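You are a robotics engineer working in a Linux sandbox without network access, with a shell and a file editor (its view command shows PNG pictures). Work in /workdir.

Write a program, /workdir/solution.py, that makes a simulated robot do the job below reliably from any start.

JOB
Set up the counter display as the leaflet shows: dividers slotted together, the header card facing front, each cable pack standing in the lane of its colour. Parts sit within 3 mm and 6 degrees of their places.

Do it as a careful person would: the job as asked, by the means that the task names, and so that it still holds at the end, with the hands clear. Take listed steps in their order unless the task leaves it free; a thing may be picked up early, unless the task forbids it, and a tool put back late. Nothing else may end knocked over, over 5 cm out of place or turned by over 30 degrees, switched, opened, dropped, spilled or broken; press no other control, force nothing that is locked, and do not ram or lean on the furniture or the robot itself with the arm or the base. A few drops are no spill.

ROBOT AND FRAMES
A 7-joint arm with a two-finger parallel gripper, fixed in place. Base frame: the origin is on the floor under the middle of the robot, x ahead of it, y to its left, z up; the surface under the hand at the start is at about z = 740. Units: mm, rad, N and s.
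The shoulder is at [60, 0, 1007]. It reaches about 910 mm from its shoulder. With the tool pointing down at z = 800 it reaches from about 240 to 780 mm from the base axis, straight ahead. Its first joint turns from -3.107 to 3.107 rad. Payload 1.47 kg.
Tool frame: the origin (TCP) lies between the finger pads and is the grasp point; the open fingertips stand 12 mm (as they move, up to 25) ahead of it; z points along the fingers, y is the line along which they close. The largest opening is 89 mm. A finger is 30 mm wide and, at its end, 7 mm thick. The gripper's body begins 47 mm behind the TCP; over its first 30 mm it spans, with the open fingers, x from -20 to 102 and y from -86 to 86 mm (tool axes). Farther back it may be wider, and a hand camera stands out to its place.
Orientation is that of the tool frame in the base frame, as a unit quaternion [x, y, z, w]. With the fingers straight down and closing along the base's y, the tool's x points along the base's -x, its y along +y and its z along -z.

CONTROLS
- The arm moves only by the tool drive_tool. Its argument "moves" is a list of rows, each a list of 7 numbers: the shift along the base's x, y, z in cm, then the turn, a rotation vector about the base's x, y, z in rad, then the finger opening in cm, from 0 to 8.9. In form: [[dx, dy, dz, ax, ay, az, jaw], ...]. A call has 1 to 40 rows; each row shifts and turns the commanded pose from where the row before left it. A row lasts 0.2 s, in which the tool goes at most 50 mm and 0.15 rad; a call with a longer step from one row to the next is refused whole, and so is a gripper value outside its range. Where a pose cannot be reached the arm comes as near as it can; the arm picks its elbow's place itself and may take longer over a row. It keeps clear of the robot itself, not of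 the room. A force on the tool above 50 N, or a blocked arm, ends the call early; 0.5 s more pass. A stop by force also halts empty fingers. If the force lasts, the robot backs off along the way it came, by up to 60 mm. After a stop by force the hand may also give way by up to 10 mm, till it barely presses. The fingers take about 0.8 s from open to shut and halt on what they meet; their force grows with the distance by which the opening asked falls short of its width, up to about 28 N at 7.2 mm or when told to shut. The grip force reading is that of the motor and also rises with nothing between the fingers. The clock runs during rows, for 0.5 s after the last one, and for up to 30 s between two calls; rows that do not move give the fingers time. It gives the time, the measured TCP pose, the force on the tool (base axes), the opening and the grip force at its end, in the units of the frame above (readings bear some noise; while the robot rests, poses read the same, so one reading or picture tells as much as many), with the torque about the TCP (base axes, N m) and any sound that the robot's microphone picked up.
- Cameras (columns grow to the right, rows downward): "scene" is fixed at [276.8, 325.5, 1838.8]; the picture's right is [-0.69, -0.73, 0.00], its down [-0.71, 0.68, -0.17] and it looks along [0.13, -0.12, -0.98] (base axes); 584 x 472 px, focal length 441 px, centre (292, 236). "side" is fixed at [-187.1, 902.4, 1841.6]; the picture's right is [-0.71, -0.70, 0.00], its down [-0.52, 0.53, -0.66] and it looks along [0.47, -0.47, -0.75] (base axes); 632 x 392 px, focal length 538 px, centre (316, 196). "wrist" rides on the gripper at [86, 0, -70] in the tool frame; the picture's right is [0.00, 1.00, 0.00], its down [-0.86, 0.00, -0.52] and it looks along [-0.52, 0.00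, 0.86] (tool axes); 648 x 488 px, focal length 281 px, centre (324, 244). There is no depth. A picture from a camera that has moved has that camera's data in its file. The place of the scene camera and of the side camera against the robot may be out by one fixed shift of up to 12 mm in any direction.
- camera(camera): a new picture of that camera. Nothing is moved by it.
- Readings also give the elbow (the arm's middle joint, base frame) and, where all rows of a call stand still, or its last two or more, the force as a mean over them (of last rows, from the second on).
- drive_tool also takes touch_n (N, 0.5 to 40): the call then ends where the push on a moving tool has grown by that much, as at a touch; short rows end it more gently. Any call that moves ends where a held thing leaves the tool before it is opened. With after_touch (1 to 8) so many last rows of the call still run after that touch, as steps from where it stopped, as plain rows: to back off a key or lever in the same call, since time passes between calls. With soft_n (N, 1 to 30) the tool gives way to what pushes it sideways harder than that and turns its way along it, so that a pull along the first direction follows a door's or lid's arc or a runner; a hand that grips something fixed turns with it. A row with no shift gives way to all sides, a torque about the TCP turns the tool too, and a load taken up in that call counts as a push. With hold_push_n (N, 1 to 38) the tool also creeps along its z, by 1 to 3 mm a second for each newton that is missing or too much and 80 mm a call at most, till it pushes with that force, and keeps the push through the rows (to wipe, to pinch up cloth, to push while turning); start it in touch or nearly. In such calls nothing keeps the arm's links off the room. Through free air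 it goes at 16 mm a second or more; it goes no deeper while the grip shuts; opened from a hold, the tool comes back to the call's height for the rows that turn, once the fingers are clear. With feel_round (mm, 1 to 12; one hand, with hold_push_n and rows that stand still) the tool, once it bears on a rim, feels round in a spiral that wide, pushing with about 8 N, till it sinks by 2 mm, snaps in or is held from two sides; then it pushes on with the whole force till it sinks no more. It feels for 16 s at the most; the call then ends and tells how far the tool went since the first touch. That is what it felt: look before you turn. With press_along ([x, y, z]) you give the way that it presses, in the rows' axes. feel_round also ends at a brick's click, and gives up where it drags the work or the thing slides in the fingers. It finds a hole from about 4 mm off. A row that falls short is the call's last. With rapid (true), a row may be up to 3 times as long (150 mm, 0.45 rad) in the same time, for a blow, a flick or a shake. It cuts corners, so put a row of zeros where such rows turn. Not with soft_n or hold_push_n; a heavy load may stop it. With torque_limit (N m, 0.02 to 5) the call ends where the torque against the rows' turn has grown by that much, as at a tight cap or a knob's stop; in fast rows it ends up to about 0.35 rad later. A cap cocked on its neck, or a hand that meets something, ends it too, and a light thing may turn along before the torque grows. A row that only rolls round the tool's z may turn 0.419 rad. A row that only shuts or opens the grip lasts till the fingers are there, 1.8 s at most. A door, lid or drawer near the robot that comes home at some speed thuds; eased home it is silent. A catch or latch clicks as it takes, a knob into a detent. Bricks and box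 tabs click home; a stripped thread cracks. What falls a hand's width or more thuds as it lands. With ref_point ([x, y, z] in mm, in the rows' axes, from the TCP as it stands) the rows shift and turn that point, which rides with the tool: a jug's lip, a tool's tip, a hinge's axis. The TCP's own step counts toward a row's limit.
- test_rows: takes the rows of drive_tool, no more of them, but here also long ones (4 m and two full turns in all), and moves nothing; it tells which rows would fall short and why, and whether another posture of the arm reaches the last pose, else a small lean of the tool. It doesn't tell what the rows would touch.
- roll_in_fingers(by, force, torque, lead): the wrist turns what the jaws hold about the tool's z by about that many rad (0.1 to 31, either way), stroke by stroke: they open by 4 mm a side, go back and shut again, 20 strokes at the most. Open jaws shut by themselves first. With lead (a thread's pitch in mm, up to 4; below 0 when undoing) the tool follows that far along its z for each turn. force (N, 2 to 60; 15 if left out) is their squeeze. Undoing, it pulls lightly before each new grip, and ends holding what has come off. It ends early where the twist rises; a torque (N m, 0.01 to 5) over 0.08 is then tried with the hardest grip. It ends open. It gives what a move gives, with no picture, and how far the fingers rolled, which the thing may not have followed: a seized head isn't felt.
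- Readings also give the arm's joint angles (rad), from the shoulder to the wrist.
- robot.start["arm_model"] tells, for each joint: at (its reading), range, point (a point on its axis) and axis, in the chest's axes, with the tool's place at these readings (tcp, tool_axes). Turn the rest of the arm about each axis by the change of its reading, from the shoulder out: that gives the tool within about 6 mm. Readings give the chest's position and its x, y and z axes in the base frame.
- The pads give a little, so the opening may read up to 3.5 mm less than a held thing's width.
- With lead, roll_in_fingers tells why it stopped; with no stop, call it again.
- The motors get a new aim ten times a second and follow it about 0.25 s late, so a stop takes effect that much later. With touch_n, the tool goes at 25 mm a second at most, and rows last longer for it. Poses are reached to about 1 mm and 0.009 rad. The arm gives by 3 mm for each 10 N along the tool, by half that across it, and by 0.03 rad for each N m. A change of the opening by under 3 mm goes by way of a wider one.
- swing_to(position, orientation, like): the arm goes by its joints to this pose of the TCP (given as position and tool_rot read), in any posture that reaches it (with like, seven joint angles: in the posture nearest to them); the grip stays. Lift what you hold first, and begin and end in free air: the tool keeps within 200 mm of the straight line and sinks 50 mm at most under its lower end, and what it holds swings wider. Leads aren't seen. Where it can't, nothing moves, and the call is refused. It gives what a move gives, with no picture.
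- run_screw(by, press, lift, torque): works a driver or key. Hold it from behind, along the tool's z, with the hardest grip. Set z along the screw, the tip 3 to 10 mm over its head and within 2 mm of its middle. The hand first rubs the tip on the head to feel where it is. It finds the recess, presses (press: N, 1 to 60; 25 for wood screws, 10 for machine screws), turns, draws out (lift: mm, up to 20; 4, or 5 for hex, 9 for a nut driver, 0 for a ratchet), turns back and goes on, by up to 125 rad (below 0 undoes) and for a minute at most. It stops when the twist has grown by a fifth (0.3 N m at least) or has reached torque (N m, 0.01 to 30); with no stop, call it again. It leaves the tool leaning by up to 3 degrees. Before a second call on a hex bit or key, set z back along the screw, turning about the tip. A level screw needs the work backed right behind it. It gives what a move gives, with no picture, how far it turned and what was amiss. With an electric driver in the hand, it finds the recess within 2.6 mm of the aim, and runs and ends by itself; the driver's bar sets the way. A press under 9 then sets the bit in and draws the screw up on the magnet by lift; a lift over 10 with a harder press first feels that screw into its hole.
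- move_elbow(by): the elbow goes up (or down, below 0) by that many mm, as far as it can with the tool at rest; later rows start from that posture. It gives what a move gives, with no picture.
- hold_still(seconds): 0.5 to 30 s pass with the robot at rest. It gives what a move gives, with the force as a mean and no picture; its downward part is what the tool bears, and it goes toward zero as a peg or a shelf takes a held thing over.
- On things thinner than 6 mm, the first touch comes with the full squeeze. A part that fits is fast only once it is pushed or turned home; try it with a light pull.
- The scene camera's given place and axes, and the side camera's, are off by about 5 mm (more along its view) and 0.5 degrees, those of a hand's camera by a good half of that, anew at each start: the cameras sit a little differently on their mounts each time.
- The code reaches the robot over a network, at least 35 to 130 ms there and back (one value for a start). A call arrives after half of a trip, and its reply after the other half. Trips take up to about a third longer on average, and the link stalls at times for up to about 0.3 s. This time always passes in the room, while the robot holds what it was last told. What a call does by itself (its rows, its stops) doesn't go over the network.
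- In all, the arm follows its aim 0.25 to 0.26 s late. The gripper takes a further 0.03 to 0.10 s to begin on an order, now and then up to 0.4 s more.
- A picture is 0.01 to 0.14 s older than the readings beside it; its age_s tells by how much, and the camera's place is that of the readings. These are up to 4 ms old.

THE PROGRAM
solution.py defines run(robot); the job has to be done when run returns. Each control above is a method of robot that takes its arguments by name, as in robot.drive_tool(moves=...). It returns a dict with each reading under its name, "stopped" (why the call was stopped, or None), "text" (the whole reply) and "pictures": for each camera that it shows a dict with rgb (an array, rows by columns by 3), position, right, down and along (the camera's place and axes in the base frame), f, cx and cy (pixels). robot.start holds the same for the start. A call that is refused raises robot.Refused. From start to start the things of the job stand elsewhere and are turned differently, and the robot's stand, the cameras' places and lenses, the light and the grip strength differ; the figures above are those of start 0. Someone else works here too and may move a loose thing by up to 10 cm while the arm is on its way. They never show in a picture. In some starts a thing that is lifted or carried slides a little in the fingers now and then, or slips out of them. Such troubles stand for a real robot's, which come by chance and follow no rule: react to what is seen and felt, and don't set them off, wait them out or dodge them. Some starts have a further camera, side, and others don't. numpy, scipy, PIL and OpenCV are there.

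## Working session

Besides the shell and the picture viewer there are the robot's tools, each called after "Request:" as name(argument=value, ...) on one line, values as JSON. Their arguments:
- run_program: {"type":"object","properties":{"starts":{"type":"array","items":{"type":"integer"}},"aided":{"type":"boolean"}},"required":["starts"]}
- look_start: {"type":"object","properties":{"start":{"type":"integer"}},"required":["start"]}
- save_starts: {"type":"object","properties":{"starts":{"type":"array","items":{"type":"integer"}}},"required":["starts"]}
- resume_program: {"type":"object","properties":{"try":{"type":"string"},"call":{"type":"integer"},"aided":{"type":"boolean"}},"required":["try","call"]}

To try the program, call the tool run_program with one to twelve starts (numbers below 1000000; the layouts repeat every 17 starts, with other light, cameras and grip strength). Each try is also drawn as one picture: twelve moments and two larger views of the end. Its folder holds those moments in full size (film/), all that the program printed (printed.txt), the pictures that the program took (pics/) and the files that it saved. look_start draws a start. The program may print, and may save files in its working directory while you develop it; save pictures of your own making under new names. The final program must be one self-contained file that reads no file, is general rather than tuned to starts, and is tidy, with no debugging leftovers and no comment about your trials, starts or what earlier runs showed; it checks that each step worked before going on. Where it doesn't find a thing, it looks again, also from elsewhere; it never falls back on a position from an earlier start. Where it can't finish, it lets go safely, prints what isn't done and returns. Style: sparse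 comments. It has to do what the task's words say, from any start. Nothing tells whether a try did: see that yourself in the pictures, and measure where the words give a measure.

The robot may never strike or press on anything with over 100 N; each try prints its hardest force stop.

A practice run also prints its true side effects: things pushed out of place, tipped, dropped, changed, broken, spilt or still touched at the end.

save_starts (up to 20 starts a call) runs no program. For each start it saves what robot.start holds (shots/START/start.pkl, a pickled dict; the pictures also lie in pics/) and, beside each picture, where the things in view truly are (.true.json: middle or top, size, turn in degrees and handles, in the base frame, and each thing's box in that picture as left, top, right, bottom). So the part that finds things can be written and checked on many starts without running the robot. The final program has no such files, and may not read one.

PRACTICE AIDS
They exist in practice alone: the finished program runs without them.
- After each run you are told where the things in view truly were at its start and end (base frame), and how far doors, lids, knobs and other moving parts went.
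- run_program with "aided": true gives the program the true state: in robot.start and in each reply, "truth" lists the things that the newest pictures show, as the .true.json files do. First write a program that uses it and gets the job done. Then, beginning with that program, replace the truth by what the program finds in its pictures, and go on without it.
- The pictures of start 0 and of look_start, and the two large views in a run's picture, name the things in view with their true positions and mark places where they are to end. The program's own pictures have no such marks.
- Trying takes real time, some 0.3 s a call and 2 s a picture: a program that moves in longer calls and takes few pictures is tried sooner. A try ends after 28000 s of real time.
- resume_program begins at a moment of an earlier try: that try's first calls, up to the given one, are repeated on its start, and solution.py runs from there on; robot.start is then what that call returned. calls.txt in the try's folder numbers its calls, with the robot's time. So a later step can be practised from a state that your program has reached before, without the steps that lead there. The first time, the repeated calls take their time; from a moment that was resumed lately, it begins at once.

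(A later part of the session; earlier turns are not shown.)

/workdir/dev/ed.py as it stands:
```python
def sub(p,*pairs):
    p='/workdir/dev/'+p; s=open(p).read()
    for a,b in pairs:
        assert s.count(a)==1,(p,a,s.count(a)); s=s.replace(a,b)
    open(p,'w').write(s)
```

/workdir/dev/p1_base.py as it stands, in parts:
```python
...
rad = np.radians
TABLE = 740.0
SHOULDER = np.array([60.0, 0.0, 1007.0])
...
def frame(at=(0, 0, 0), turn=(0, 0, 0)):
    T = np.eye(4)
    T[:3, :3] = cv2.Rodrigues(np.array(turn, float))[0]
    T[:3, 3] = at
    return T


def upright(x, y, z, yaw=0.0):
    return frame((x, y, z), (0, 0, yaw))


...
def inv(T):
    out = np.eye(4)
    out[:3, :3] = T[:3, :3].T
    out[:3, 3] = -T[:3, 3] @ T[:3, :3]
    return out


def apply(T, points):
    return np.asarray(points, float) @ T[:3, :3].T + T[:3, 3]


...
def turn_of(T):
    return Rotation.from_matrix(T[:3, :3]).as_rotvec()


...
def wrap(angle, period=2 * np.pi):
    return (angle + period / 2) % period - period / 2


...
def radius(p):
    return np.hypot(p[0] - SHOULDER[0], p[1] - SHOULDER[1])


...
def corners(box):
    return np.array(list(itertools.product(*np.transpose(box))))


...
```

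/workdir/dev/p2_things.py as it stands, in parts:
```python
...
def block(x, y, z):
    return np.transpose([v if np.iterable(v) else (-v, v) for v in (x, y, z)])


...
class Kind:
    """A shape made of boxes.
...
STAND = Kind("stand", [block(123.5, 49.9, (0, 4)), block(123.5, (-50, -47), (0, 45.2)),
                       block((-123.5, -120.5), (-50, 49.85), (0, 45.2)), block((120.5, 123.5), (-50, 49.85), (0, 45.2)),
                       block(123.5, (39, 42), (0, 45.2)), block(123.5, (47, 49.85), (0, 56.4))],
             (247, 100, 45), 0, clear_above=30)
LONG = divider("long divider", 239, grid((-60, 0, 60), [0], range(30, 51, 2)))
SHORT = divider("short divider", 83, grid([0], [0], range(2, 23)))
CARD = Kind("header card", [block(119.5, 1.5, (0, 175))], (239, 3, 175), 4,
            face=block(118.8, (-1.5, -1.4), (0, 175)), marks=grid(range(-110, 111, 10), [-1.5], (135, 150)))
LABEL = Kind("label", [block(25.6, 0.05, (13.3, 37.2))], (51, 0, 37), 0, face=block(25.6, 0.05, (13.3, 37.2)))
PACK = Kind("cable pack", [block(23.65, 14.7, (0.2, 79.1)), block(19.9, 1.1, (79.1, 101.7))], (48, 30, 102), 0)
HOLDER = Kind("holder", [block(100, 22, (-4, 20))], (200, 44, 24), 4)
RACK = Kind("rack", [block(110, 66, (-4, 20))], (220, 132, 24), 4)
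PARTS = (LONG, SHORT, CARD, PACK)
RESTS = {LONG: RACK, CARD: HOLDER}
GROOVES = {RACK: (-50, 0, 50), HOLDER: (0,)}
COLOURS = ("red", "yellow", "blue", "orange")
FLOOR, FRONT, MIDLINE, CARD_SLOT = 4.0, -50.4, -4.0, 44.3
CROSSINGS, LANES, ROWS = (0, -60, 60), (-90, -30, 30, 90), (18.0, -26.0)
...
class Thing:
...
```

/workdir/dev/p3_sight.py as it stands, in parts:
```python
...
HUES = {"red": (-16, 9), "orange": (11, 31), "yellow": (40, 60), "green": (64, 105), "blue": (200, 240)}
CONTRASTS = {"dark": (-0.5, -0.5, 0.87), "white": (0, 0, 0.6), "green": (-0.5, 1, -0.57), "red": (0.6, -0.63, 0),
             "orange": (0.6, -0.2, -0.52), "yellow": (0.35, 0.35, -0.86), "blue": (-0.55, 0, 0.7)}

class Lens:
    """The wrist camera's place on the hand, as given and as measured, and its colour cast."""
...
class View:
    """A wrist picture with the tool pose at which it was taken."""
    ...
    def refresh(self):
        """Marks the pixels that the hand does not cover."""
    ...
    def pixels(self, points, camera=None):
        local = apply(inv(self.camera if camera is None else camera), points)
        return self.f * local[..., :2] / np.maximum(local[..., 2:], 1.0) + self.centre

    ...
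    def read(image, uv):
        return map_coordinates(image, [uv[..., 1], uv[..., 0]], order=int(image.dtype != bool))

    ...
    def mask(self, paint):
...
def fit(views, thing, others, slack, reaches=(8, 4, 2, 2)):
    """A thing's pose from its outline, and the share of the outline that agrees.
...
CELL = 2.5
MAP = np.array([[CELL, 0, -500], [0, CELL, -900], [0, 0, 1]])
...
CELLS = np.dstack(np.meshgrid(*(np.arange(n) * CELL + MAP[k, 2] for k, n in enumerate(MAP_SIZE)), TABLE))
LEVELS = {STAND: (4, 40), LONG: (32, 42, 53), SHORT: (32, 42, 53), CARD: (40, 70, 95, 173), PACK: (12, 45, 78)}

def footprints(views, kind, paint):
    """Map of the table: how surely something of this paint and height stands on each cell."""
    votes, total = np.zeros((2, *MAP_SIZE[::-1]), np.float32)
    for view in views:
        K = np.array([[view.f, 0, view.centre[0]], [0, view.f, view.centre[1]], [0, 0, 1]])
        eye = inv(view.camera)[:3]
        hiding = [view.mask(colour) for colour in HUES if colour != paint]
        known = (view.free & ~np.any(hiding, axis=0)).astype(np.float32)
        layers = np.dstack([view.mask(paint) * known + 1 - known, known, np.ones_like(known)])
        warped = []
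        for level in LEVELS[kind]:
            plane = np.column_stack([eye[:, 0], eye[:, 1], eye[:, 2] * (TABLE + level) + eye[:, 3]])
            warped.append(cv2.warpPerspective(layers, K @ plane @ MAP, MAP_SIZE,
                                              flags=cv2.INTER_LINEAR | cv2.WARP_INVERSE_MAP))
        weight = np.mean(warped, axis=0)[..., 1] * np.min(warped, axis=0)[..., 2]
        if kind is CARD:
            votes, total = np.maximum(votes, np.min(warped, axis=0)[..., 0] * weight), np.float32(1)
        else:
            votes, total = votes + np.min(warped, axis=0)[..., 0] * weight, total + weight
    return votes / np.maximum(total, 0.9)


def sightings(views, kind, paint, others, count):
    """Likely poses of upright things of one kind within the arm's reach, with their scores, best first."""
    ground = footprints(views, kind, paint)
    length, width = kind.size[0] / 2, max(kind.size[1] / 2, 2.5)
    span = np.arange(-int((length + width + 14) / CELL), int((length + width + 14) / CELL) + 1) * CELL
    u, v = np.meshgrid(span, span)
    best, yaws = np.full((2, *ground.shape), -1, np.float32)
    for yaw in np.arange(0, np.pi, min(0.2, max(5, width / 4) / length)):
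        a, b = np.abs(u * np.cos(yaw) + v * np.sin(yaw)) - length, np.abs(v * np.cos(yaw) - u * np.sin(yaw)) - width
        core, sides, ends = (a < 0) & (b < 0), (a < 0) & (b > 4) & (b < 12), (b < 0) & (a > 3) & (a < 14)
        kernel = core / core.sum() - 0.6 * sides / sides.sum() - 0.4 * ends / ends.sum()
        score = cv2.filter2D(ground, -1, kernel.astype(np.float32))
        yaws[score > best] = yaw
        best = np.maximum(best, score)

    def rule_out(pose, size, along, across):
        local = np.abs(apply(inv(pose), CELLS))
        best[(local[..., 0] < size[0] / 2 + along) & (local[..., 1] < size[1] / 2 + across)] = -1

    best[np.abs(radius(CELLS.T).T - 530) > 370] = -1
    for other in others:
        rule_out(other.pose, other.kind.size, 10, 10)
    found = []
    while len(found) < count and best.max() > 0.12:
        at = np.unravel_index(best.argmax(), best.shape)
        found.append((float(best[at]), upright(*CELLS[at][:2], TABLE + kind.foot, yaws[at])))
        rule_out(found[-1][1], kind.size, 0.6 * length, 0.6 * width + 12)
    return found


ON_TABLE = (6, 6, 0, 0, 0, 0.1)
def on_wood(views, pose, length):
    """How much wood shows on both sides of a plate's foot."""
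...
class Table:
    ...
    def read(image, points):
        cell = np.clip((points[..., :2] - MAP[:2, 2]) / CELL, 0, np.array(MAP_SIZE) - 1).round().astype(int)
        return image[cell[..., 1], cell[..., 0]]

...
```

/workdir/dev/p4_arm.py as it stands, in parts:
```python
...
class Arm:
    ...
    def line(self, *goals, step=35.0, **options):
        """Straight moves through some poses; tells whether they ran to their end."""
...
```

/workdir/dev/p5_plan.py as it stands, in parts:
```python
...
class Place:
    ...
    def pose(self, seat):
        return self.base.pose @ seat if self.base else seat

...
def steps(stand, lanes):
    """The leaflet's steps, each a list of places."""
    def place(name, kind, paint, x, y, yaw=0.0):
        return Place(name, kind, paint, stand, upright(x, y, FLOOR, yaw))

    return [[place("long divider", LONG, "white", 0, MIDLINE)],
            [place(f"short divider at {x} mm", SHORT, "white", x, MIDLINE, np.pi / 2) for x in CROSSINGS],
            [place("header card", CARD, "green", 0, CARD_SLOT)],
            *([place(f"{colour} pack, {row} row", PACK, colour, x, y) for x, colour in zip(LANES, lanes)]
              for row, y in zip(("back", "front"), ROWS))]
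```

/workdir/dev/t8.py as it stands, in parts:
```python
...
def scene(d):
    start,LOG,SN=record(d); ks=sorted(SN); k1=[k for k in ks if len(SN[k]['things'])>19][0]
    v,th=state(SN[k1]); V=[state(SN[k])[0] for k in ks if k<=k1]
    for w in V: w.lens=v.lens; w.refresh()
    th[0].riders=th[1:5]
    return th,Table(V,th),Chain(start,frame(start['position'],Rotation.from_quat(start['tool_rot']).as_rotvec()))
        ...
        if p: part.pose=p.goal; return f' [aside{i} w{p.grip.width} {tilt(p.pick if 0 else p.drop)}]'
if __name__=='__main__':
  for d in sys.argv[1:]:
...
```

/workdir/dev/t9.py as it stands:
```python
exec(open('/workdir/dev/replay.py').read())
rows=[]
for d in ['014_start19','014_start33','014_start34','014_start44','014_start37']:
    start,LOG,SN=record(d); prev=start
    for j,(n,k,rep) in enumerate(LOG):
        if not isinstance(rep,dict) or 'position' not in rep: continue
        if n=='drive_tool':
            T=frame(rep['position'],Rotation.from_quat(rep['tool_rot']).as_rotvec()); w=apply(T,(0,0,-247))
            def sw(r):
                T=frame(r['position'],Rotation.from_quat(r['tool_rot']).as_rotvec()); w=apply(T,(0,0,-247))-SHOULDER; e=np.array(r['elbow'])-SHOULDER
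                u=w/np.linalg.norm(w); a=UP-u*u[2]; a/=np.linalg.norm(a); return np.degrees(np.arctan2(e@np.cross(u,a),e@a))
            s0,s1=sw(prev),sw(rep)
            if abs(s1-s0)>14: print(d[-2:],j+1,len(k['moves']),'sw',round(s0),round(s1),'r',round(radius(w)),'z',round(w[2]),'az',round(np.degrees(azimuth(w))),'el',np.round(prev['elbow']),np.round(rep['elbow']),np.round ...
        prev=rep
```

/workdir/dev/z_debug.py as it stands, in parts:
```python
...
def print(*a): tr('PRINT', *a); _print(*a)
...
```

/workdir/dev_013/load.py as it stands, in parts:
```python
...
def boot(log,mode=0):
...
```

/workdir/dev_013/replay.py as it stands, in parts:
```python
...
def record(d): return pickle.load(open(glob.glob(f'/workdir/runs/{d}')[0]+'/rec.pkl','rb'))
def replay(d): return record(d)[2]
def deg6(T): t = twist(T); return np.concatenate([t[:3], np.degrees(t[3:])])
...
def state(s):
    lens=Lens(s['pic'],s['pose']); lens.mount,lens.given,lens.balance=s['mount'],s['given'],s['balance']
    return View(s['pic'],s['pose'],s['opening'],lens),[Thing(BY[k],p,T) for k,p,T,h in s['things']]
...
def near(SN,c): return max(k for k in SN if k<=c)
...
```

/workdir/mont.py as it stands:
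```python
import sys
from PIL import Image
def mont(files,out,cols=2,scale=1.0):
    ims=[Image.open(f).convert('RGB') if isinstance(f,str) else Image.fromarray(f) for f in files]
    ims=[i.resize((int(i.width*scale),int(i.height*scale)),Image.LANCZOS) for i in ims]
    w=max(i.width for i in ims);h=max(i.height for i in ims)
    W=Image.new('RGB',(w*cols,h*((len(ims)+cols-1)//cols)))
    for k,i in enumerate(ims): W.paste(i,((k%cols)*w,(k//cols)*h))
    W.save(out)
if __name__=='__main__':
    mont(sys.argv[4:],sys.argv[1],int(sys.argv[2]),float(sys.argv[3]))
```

View /tmp/a.png

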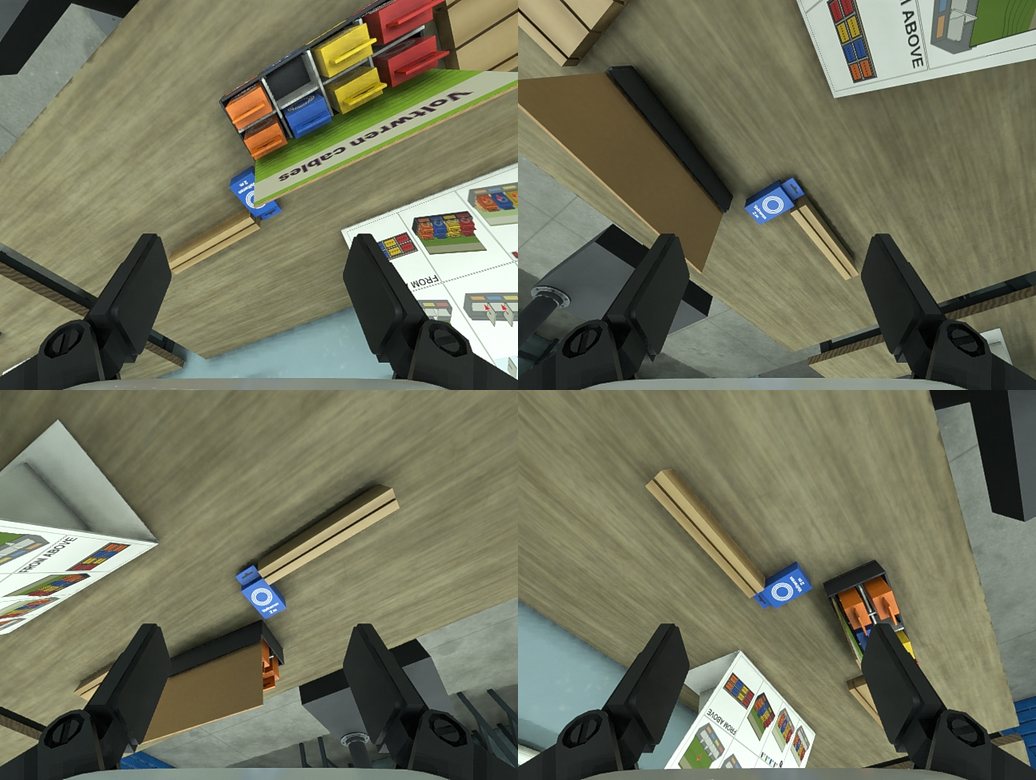

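```bash
cd /workdir && cat > /tmp/q.py <<'EOF'
exec(open('/workdir/dev/replay.py').read())
def wire(v,pose,boxes,sc,im,col=(255,0,255)):
    for b in boxes:
        c=corners(b)
        for i in range(8):
            for j in range(i):
                if (c[i]!=c[j]).sum()==1:
                    p=((v.pixels(apply(pose,c[[i,j]]))+.5)*sc-.5).round().astype(int); cv2.line(im,tuple(p[0]),tuple(p[1]),col,1)
SN=replay('014_start19'); ims=[]
for k,(x,y) in ((473,(280,90)),(477,(140,80))):
    v,th=state(SN[k]); sc=3
    im=cv2.resize(v.raw,None,fx=sc,fy=sc,interpolation=cv2.INTER_CUBIC)
    h=[t for t in th if t.kind is HOLDER][0]; print(h.pose[:3,3])
    wire(v,h.pose,[block(100,22,(-4,20))],sc,im); wire(v,h.pose,[block(110,15,(-4,36))],sc,im,(0,255,255))
    ims.append(im[y*sc:(y+200)*sc,x*sc:(x+230)*sc])
mont(ims,'/tmp/a.png',2,1)
EOF
python /tmp/q.py
```

```text
[579.38 -49.04 744.  ]
[579.38 -49.04 744.  ]
```

View /tmp/a.png

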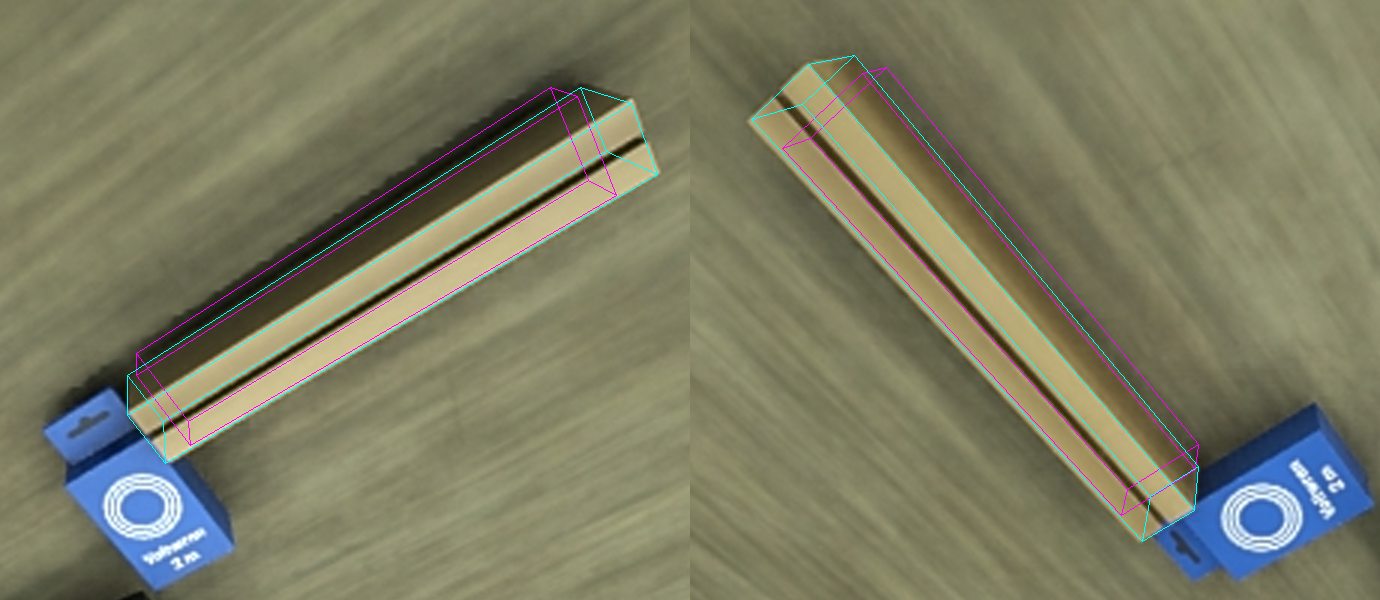

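```bash
cd /workdir && cat >> dev/replay.py <<'EOF'
def wire(v,pose,boxes,sc,im,col=(255,0,255)):
    for b in boxes:
        c=corners(b)
        for i in range(8):
            for j in range(i):
                if (c[i]!=c[j]).sum()==1:
                    p=((v.pixels(apply(pose,c[[i,j]]))+.5)*sc-.5).round().astype(int); cv2.line(im,tuple(p[0]),tuple(p[1]),col,1)
def around(v,point,size=(200,150),sc=2,wires=()):
    im=cv2.resize((255*np.clip(v.raw*v.lens.balance/255,0,1)**.8).astype(np.uint8),None,fx=sc,fy=sc,interpolation=cv2.INTER_CUBIC)
    for t in wires: wire(v,t.pose,t.kind.boxes,sc,im)
    x,y=np.clip(v.pixels(np.array(point,float))-np.array(size)/2,0,np.array([648,488])-size).astype(int)
    return im[y*sc:(y+size[1])*sc,x*sc:(x+size[0])*sc]
EOF
cat > /tmp/q.py <<'EOF'
exec(open('/workdir/dev/replay.py').read())
SN=replay('014_start37'); ks=[k for k in sorted(SN) if 130<k<=165]; print(ks)
v,th=state(SN[near(SN,170)]); f=[t for t in th if t.kind is SHORT and t.pose[2,2]<.5]
ims=[around(state(SN[k])[0],(120,790,750),(330,240),1,f) for k in ks]
mont(ims,'/tmp/a.png',4,1)
EOF
python /tmp/q.py
```

```text
[137, 141, 145, 149, 153, 157, 161, 165]
```

View /tmp/a.png

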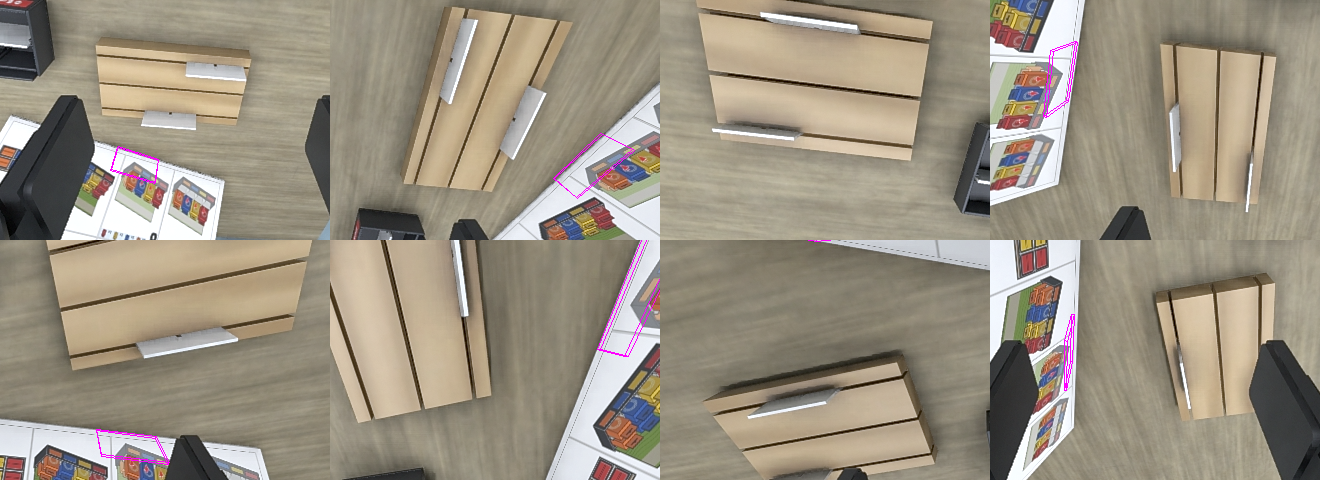

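```bash
cd /workdir && cat > /tmp/q.py <<'EOF'
exec(open('/workdir/dev/t8.py').read().split("if __name__")[0])
ims=[]
for d in ['014_start19','014_start37','014_start33','014_start44','014_start34','013_start28']:
    th,table,chain=scene(d); SN=replay(d)
    im=np.dstack([(table.room>0)*120,np.clip((table.relief-TABLE),0,255),(table.room>0)*120]).astype(np.uint8)
    L=[t for s in SN.values() for t in (s['truth'] or []) if t['name']=='leaflet']
    def poly(T,w,h,c): cv2.polylines(im,[((apply(T,[(-w,-h,0),(w,-h,0),(w,h,0),(-w,h,0)])[:,:2]-MAP[:2,2])/CELL).astype(np.int32)],True,c,1)
    if L: poly(upright(*L[0]['centre'],rad(L[0]['yaw'])),210,96.5,(255,0,0))
    for t in th: poly(t.pose,t.kind.size[0]/2,t.kind.size[1]/2,(255,255,255))
    ims.append(im[200:,130:])
mont(ims,'/tmp/a.png',3,0.9)
EOF
python /tmp/q.py
```

```text
(no output)
```

View /tmp/a.png

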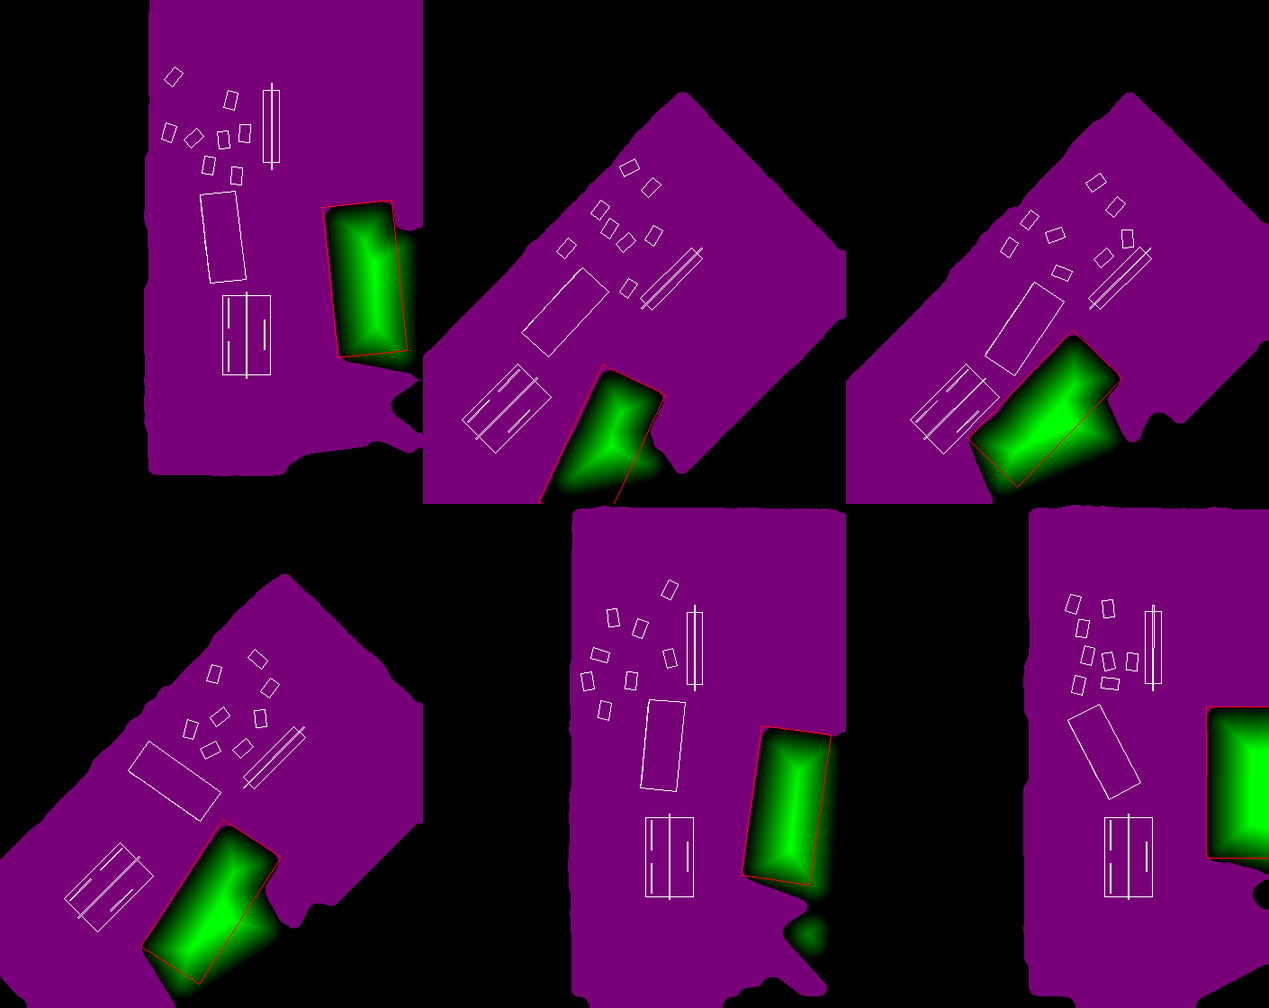

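```bash
cd /workdir && cat > /tmp/q.py <<'EOF'
exec(open('/workdir/dev/replay.py').read())
SN=replay('014_start23'); ks=sorted(SN); k1=near(SN,46); print(ks)
v,th=state(SN[k1]); V=[state(SN[k])[0] for k in ks if k<=k1 and not 16<k<=31]
for w in V: w.lens=v.lens; w.refresh()
others=[t for t in th if t.kind not in (LONG,SHORT,RACK,HOLDER,LABEL)]
for s,p in sightings(V,LONG,'white',others,5): 
    q,sh=fit(V,Thing(LONG,'white',p),others,ON_TABLE); print(round(s,2),p[:2,3],round(np.degrees(turn_of(p)[2])),round(sh,2),q[:2,3],on_wood(V,q,239))
tl=upright(163,771,744,rad(-45)); q,sh=fit(V,Thing(LONG,'white',tl),others,ON_TABLE); print('true',sh,q[:2,3])
P=(163,771,770); ims=[]
for w in V:
    uv=w.pixels(np.array(P,float))
    if 0<uv[0]<648 and 0<uv[1]<470:
        a=around(w,P,(240,160),1); w2=copy.copy(w); w2.raw=np.dstack([w.mask('white')*200,w.mask('wood')*120,~w.free*150]); ims+=[a,around(w2,P,(240,160),1)]
g=footprints(V,LONG,'white'); c=((np.array(P[:2])-MAP[:2,2])/CELL).astype(int)
ims.append(cv2.resize(np.dstack([g[c[1]-53:c[1]+53,c[0]-80:c[0]+80]*255]*3).astype(np.uint8),(240,160)))
mont(ims,'/tmp/a.png',4,1.3)
EOF
python /tmp/q.py
```

```text
[4, 6, 8, 10, 12, 14, 16, 19, 23, 27, 31, 34, 36, 38, 40, 42, 44, 46, 48, 50, 52, 54, 56, 58, 60, 62]
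0.58 [137.5 725. ] 134 0.53 [141.34 721.88] 0.6078431372549019
0.51 [-280.  785.] 134 0.77 [-296.66  805.45] 0.0
0.51 [-307.5  155. ] 103 0.0 [-307.5  155. ] 0.0
0.51 [402.5 772.5] 149 0.25 [399.91 781.78] 0.0
0.5 [ 210.  -817.5] 14 0.0 [ 210.  -817.5] 0.0
true 0.8723404255319149 [162.89 770.86]
```

View /tmp/a.png

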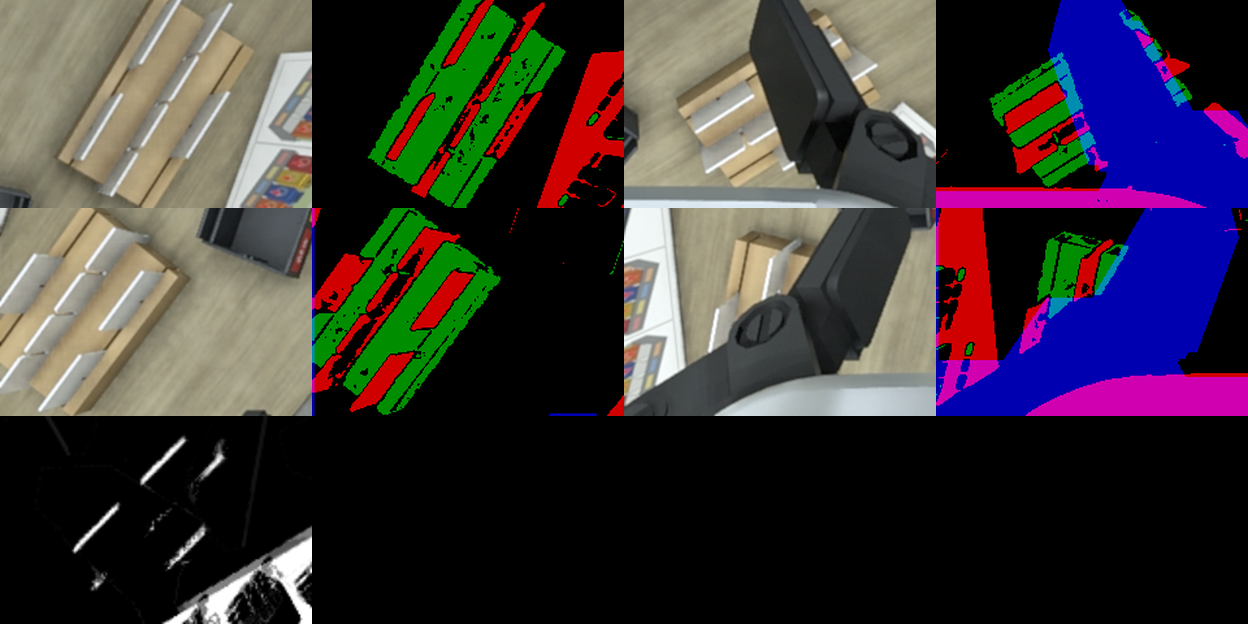

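```bash
cd /workdir && ls -d runs/00[78]_* runs/01[234]_* | tr '\n' ' '; cat > dev/surv.py <<'EOF'
"""surveys() -> (name, views, things(stand+labels), truth list)"""
exec(open('/workdir/dev/replay.py').read())
def survey(d):
    cache=f'/tmp/sv_{d}.pkl'
    if not os.path.exists(cache):
        if d<'009':
            log,T=pickle.load(open(f'/workdir/runs/{d}/log.pkl','rb')); lens,V,S,C,st,*_=boot(log); tr=[l['truth'] for l in log if l['tag']=='survey']
            R=[(l['pic'],l['pose'],l['opening']) for l in log if l['tag']=='survey']; sp=st.pose
        else:
            SN=replay(d); ks=sorted(SN); k1=[k for k in ks if len(SN[k]['things'])>5][0]; v,th=state(SN[k1]); lens=v.lens; sp=th[0].pose
            ks=[k for k in ks if k<=k1]; ks=ks[:7]+ks[-7:]; R=[(SN[k]['pic'],SN[k]['pose'],SN[k]['opening']) for k in ks]; tr=[SN[k]['truth'] for k in ks]
        T={}
        for x in tr:
            for t in x or []: T[t['name'],tuple(t['centre'])]=t
        pickle.dump((R,lens.mount,lens.given,lens.balance,sp,list(T.values())),open(cache,'wb'))
    R,m,g,b,sp,T=pickle.load(open(cache,'rb')); lens=Lens(R[0][0],R[0][1]); lens.mount,lens.given,lens.balance=m,g,b
    st=Thing(STAND,'dark',sp); st.riders=[Thing(LABEL,c,sp@frame((x,FRONT,0))) for x,c in zip(LANES,COLOURS)]
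    return [View(*r,lens) for r in R],[st,*st.riders],T
ALL=[p.split('/')[-1] for p in sorted(glob.glob('/workdir/runs/00[78]_*')+glob.glob('/workdir/runs/01[2-9]_*')) if p[-11:]!='013_start23']
EOF
cat > /tmp/q.py <<'EOF'
exec(open('/workdir/dev/surv.py').read())
LEVELS[RACK]=(12,24); CONTRASTS['wood']=(0.9,-0.3,-0.5)
for d in ALL[int(sys.argv[1])::2]:
    try: V,th,T=survey(d)
    except Exception as e: print(d,'ERR',repr(e)[:80]); continue
    L=[t for t in T if t['name']=='long divider']
    if not L: print(d,'no truth'); continue
    L=upright(*L[0]['centre'][:2],744,rad(L[0]['yaw'])); out=''
    S=sightings(V,RACK,'wood',th[:1],3)
    q,sh=fit(V,Thing(RACK,'wood',S[0][1]),th,ON_TABLE); e=deg6(inv(L)@q)
    print(d,len(V),[round(s,2) for s,p in S],deg6(inv(L)@S[0][1])[:2].round(),round(sh,2),e[:2].round(1),round(np.degrees(wrap(rad(e[5]),np.pi)),1),flush=True)
EOF
(python /tmp/q.py 0 > /tmp/o0 2>&1 &  python /tmp/q.py 1 > /tmp/o1 2>&1; wait); echo; sort /tmp/o0 /tmp/o1
```

```text
runs/007_start17 runs/007_start19 runs/007_start20 runs/007_start22 runs/007_start24 runs/007_start25 runs/007_start26 runs/007_start27 runs/007_start30 runs/007_start33 runs/008_start17 runs/012_start23 runs/012_start28 runs/012_start34 runs/012_start37 runs/012_start43 runs/012_start44 runs/012_start46 runs/012_start49 runs/013_start19 runs/013_start23 runs/013_start28 runs/013_start33 runs/013_start34 runs/013_start37 runs/013_start44 runs/013_start49 runs/014_start19 runs/014_start23 runs/014_start33 runs/014_start34 runs/014_start37 runs/014_start44 
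007_start17 6 [0.43, 0.2] [ 0. -5.] 0.55 [-0.6  0.1] -0.3
007_start19 7 [0.43] [ 0. -5.] 0.7 [-0.6  0.1] -0.0
007_start20 7 [0.56, 0.17, 0.13] [ 0. -3.] 0.67 [-0.4  0.2] -0.1
007_start22 7 [0.54, 0.13] [-1. -1.] 0.63 [-0.7  0.8] 0.2
007_start24 7 [0.38, 0.26, 0.15] [  0. -18.] 0.49 [ -0.  -17.7] 0.0
007_start25 6 [0.4, 0.13] [ 0. -2.] 0.76 [0.4 0.2] 0.1
007_start26 ERR FileNotFoundError(2, 'No such file or directory')
007_start27 7 [0.6, 0.13] [4. 0.] 0.75 [1.9 0.9] 0.0
007_start30 6 [0.43, 0.19] [ 0. -5.] 0.79 [-0.3 -0.4] -0.1
007_start33 7 [0.49, 0.21] [ 2. -1.] 0.63 [-0.2  1.8] -0.1
008_start17 ERR FileNotFoundError(2, 'No such file or directory')
012_start23 ERR IndexError('list index out of range')
012_start28 ERR IndexError('list index out of range')
012_start34 14 [0.4, 0.2] [ 2. -8.] 0.24 [-0.2 -9.3] 6.4
012_start37 ERR IndexError('list index out of range')
012_start43 14 [0.43, 0.13] [ 0. -8.] 0.72 [-0.1 -0.1] -0.1
012_start44 14 [0.47] [ 0. -3.] 0.66 [-0.1 -0.1] 0.1
012_start46 ERR IndexError('list index out of range')
012_start49 14 [0.41, 0.18] [ 4. -3.] 0.59 [ 0.1 -0.2] 0.1
013_start19 14 [0.45] [ 0. -8.] 0.24 [-2.4 -8.9] 6.1
013_start28 14 [0.42, 0.13] [ 5. -8.] 0.21 [-2. -9.] 6.0
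013_start33 14 [0.48, 0.23] [ 0. -3.] 0.66 [-0.2  0.2] 0.2
013_start34 14 [0.45, 0.2] [ 2. -8.] 0.23 [-1.5 -9.3] 6.4
013_start37 14 [0.53, 0.21] [ 2. -1.] 0.64 [-0.3 -0.1] 0.0
013_start44 14 [0.52] [ 2. -1.] 0.7 [0.2 0.2] -0.0
013_start49 14 [0.48, 0.21] [ 2. -1.] 0.6 [-0.   0.9] -0.2
014_start19 14 [0.45] [ 0. -5.] 0.62 [-1.2 -0.3] 0.0
014_start23 14 [0.45] [ 0. -1.] 0.58 [-1.   0.5] 0.1
014_start33 14 [0.48, 0.23] [ 0. -3.] 0.55 [-1.1  1.8] 0.0
014_start34 14 [0.45, 0.2] [ 0. -8.] 0.23 [-2.4 -8.9] 6.1
014_start37 14 [0.52, 0.22] [ 2. -1.] 0.62 [-0.7  1.1] -0.2
014_start44 14 [0.53, 0.13] [ 2. -1.] 0.71 [0.1 0.5] 0.2
```

```bash
cd /workdir && python - <<'EOF'
exec(open('dev/ed.py').read())
sub('p2_things.py',
('''HOLDER = Kind("holder", [block(100, 22, (-4, 20))], (200, 44, 24), 4)
RACK = Kind("rack", [block(110, 66, (-4, 20))], (220, 132, 24), 4)
''','''HOLDER = Kind("holder", [block(110, 15, (-4, 36))], (220, 30, 40), 4)
RACK = Kind("rack", [block(110, 66, (-4, 20))], (220, 132, 24), 4)
LEAFLET = Kind("leaflet", [block(210, (z / 2 - 97, 97), (z, z + 38)) for z in range(0, 265, 38)], (420, 194, 265), 0)
'''),
('''RESTS = {LONG: RACK, CARD: HOLDER}
''','''RESTS = {LONG: RACK, SHORT: RACK, CARD: HOLDER}
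'''))
sub('p3_sight.py',
('''"yellow": (0.35, 0.35, -0.86), "blue": (-0.55, 0, 0.7)}''','''"yellow": (0.35, 0.35, -0.86), "blue": (-0.55, 0, 0.7),
             "wood": (0.9, -0.3, -0.5)}'''),
('''LEVELS = {STAND: (4, 40), LONG: (32, 42, 53), SHORT: (32, 42, 53), CARD: (40, 70, 95, 173), PACK: (12, 45, 78)}''',
 '''LEVELS = {STAND: (4, 40), RACK: (12, 24), CARD: (45, 70, 95, 173), PACK: (12, 45, 78)}'''),
('''        hiding = [view.mask(colour) for colour in HUES if colour != paint]
''','''        hiding = [view.mask(colour) for colour in (["white"] if kind is RACK else HUES) if colour != paint]
'''),
('''min(0.2, max(5, width / 4) / length)''','''min(0.2, max(5, width / 8) / length)'''))
EOF
sed -i "s/^ALL=.*/ALL=[p.split('\/')[-1] for p in sorted(glob.glob('\/workdir\/runs\/007_*')+glob.glob('\/workdir\/runs\/01[2-9]_*')) if p[-11:] not in ('013_start23','007_start26','012_start23','012_start28','012_start37','012_start46')]/" dev/surv.py
(python /tmp/q.py 0 > /tmp/o0 2>&1 &  python /tmp/q.py 1 > /tmp/o1 2>&1; wait); echo; sort /tmp/o0 /tmp/o1
```

```text
007_start17 6 [0.7, 0.16] [2. 0.] 0.54 [-0.6  0.1] -0.3
007_start19 7 [0.75] [ 0. -2.] 0.7 [-0.6  0.1] -0.0
007_start20 7 [0.66, 0.15, 0.12] [ 2. -1.] 0.67 [-0.4  0.2] -0.1
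007_start22 7 [0.64, 0.12] [0. 0.] 0.63 [-0.7  0.8] 0.2
007_start24 7 [0.74, 0.21] [0. 0.] 0.6 [-0.1  0.3] -0.2
007_start25 6 [0.77] [ 2. -2.] 0.76 [0.4 0.2] 0.1
007_start27 7 [0.72] [4. 0.] 0.75 [1.9 0.9] 0.0
007_start30 6 [0.79, 0.13] [ 0. -2.] 0.79 [-0.3 -0.4] -0.1
007_start33 7 [0.58, 0.16] [-1. -1.] 0.63 [-0.3  1.6] -0.2
012_start34 14 [0.71] [ 2. -2.] 0.63 [ 0.3 -0.2] 0.1
012_start43 14 [0.75] [ 2. -2.] 0.72 [-0.1 -0.1] -0.1
012_start44 14 [0.69] [ 0. -3.] 0.66 [-0.1 -0.1] 0.1
012_start49 14 [0.64] [ 0. -3.] 0.59 [ 0.1 -0.2] 0.1
013_start19 14 [0.74] [ 2. -2.] 0.68 [-1.  -0.1] 0.1
013_start28 14 [0.74] [ 2. -2.] 0.61 [-0. -0.] 0.1
013_start33 14 [0.6, 0.16] [ 0. -7.] 0.65 [-0.2  0.2] 0.2
013_start34 14 [0.71, 0.13] [ 2. -2.] 0.6 [-0.1 -0. ] 0.1
013_start37 14 [0.7, 0.16] [ 2. -1.] 0.65 [-0.3 -0.1] 0.0
013_start44 14 [0.71] [ 2. -1.] 0.71 [0.2 0.2] -0.0
013_start49 14 [0.65] [ 2. -1.] 0.6 [-0.   0.9] -0.2
014_start19 14 [0.76] [ 0. -2.] 0.62 [-1.2 -0.3] 0.0
014_start23 14 [0.61] [ 0. -1.] 0.58 [-1.   0.5] 0.1
014_start33 14 [0.63, 0.16] [ 0. -3.] 0.55 [-1.1  1.8] 0.0
014_start34 14 [0.72, 0.13] [ 0. -2.] 0.6 [-0.8  0.4] -0.0
014_start37 14 [0.68, 0.16] [0. 0.] 0.62 [-0.7  1.1] -0.2
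014_start44 14 [0.72] [0. 0.] 0.7 [0.1 0.5] 0.2
```

```bash
cd /workdir && sed -i "s/^for d in \[.*/for d in sys.argv[1:]:/; s/abs(s1-s0)>14/abs(s1)-abs(s0)>10/" dev/t9.py && python dev/t9.py 013_start19 013_start28 013_start33 013_start34 013_start37 013_start44 013_start49 012_start43 012_start44 012_start49 014_start34 014_start44 | cut -c1-200; python - <<'EOF'
exec(open('/workdir/dev/replay.py').read())
for d in ['014_start19','014_start34','013_start28','013_start49']:
    start,LOG,SN=record(d); o=[]; prev=start
    for j,(n,k,rep) in enumerate(LOG):
        if not isinstance(rep,dict) or 'position' not in rep: continue
        T=frame(rep['position'],Rotation.from_quat(rep['tool_rot']).as_rotvec()); w=apply(T,(0,0,-247)); o.append((radius(w),np.linalg.norm(w-SHOULDER),rep['joint angles'][3],rep['elbow'][2]))
    o=np.array(o); print(d,o.min(0),o.max(0))
start,LOG,SN=record('014_start34'); print(np.array(start['arm_model']['range']).T)
prev=start; 
for n,k,rep in LOG[:60]:
    if isinstance(rep,dict) and 'position' in rep:
        if n=='swing_to': print(round(rep['clock']-prev['clock'],1),np.abs(np.array(rep['joint angles'])-prev['joint angles']).max().round(2),round(np.linalg.norm(np.array(rep['position'])-prev['position'])),end=' | ')
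        prev=rep
EOF
```

```text
19 467 6 sw -14 -26 r 396 z 1320 az -5 el [  96.   62. 1296.] [  53.  110. 1284.] [-1.3 -0.2  1.3  2.4  0.4  0.6  2.7] [-1.2 -0.5  0.9  2.   0.4  1.3  2.7]
28 187 8 sw -9 -24 r 700 z 918 az 31 el [ 309.  160. 1039.] [307. 164. 999.] [ 0.5  1.3  0.2  0.7  1.   0.8 -1.7] [ 0.5  1.4  0.2  0.6  1.   0.8 -1.7]
28 192 21 sw -6 -88 r 485 z 1202 az 54 el [ 273.  135. 1162.] [ -36.  273. 1082.] [ 0.5  0.8  0.1  0.9  1.   1.  -1.4] [ 2.1  1.4 -1.8  2.   0.6  0.8  0.7]
28 338 6 sw -6 -16 r 386 z 1321 az 1 el [  84.   28. 1302.] [  26.   68. 1295.] [-0.7 -0.1  0.7  2.5  0.2  0.6  2.8] [-0.7 -0.4  0.6  2.1  0.3  1.2  2.7]
49 405 6 sw -13 -24 r 381 z 1322 az 43 el [  32.   57. 1298.] [ -34.   55. 1284.] [-0.3 -0.2  1.   2.5  0.4  0.6  2.7] [-0.2 -0.5  0.7  2.1  0.4  1.3  2.7]
44 387 28 sw -6 27 r 583 z 1291 az 64 el [  60.   28. 1303.] [ 196.  120. 1244.] [-0.  -0.1  0.6  1.9  0.2  1.3  0.8] [ 0.5  0.5  0.9  1.3 -0.5  1.7 -0.8]
014_start19 [116.1  209.61   0.42 947.8 ] [ 696.25  696.3     3.15 1307.3 ]
014_start34 [ 199.04  216.      0.88 1091.6 ] [ 702.83  705.02    3.12 1306.5 ]
013_start28 [370.62 381.2    0.62 977.2 ] [ 702.51  706.1     2.57 1306.7 ]
013_start49 [ 301.28  313.97    0.93 1082.7 ] [ 696.99  697.96    2.78 1307.7 ]
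[[-3.05 -2.02 -3.05 -0.05 -3.05 -1.66 -3.05]
 [ 3.05  2.06  3.05  3.16  3.05  3.11  3.05]]
5.7 4.42 245 | 1.5 0.48 233 | 1.5 0.42 233 | 1.4 0.44 233 | 1.3 0.41 233 | 1.4 0.48 232 | 2.1 0.38 231 | 5.3 0.87 526 | 2.6 1.63 113 | 2.4 1.36 116 | 2.5 1.48 114 | 2.0 1.16 448 | 2.0 0.37 161 | 1.4 0.46 162 | 2.1 0.42 161 | 2.1 0.43 159 | 1.3 0.42 163 | 1.5 0.42 160 | 33.0 1.28 486 | 2.9 1.28 585 | 
```

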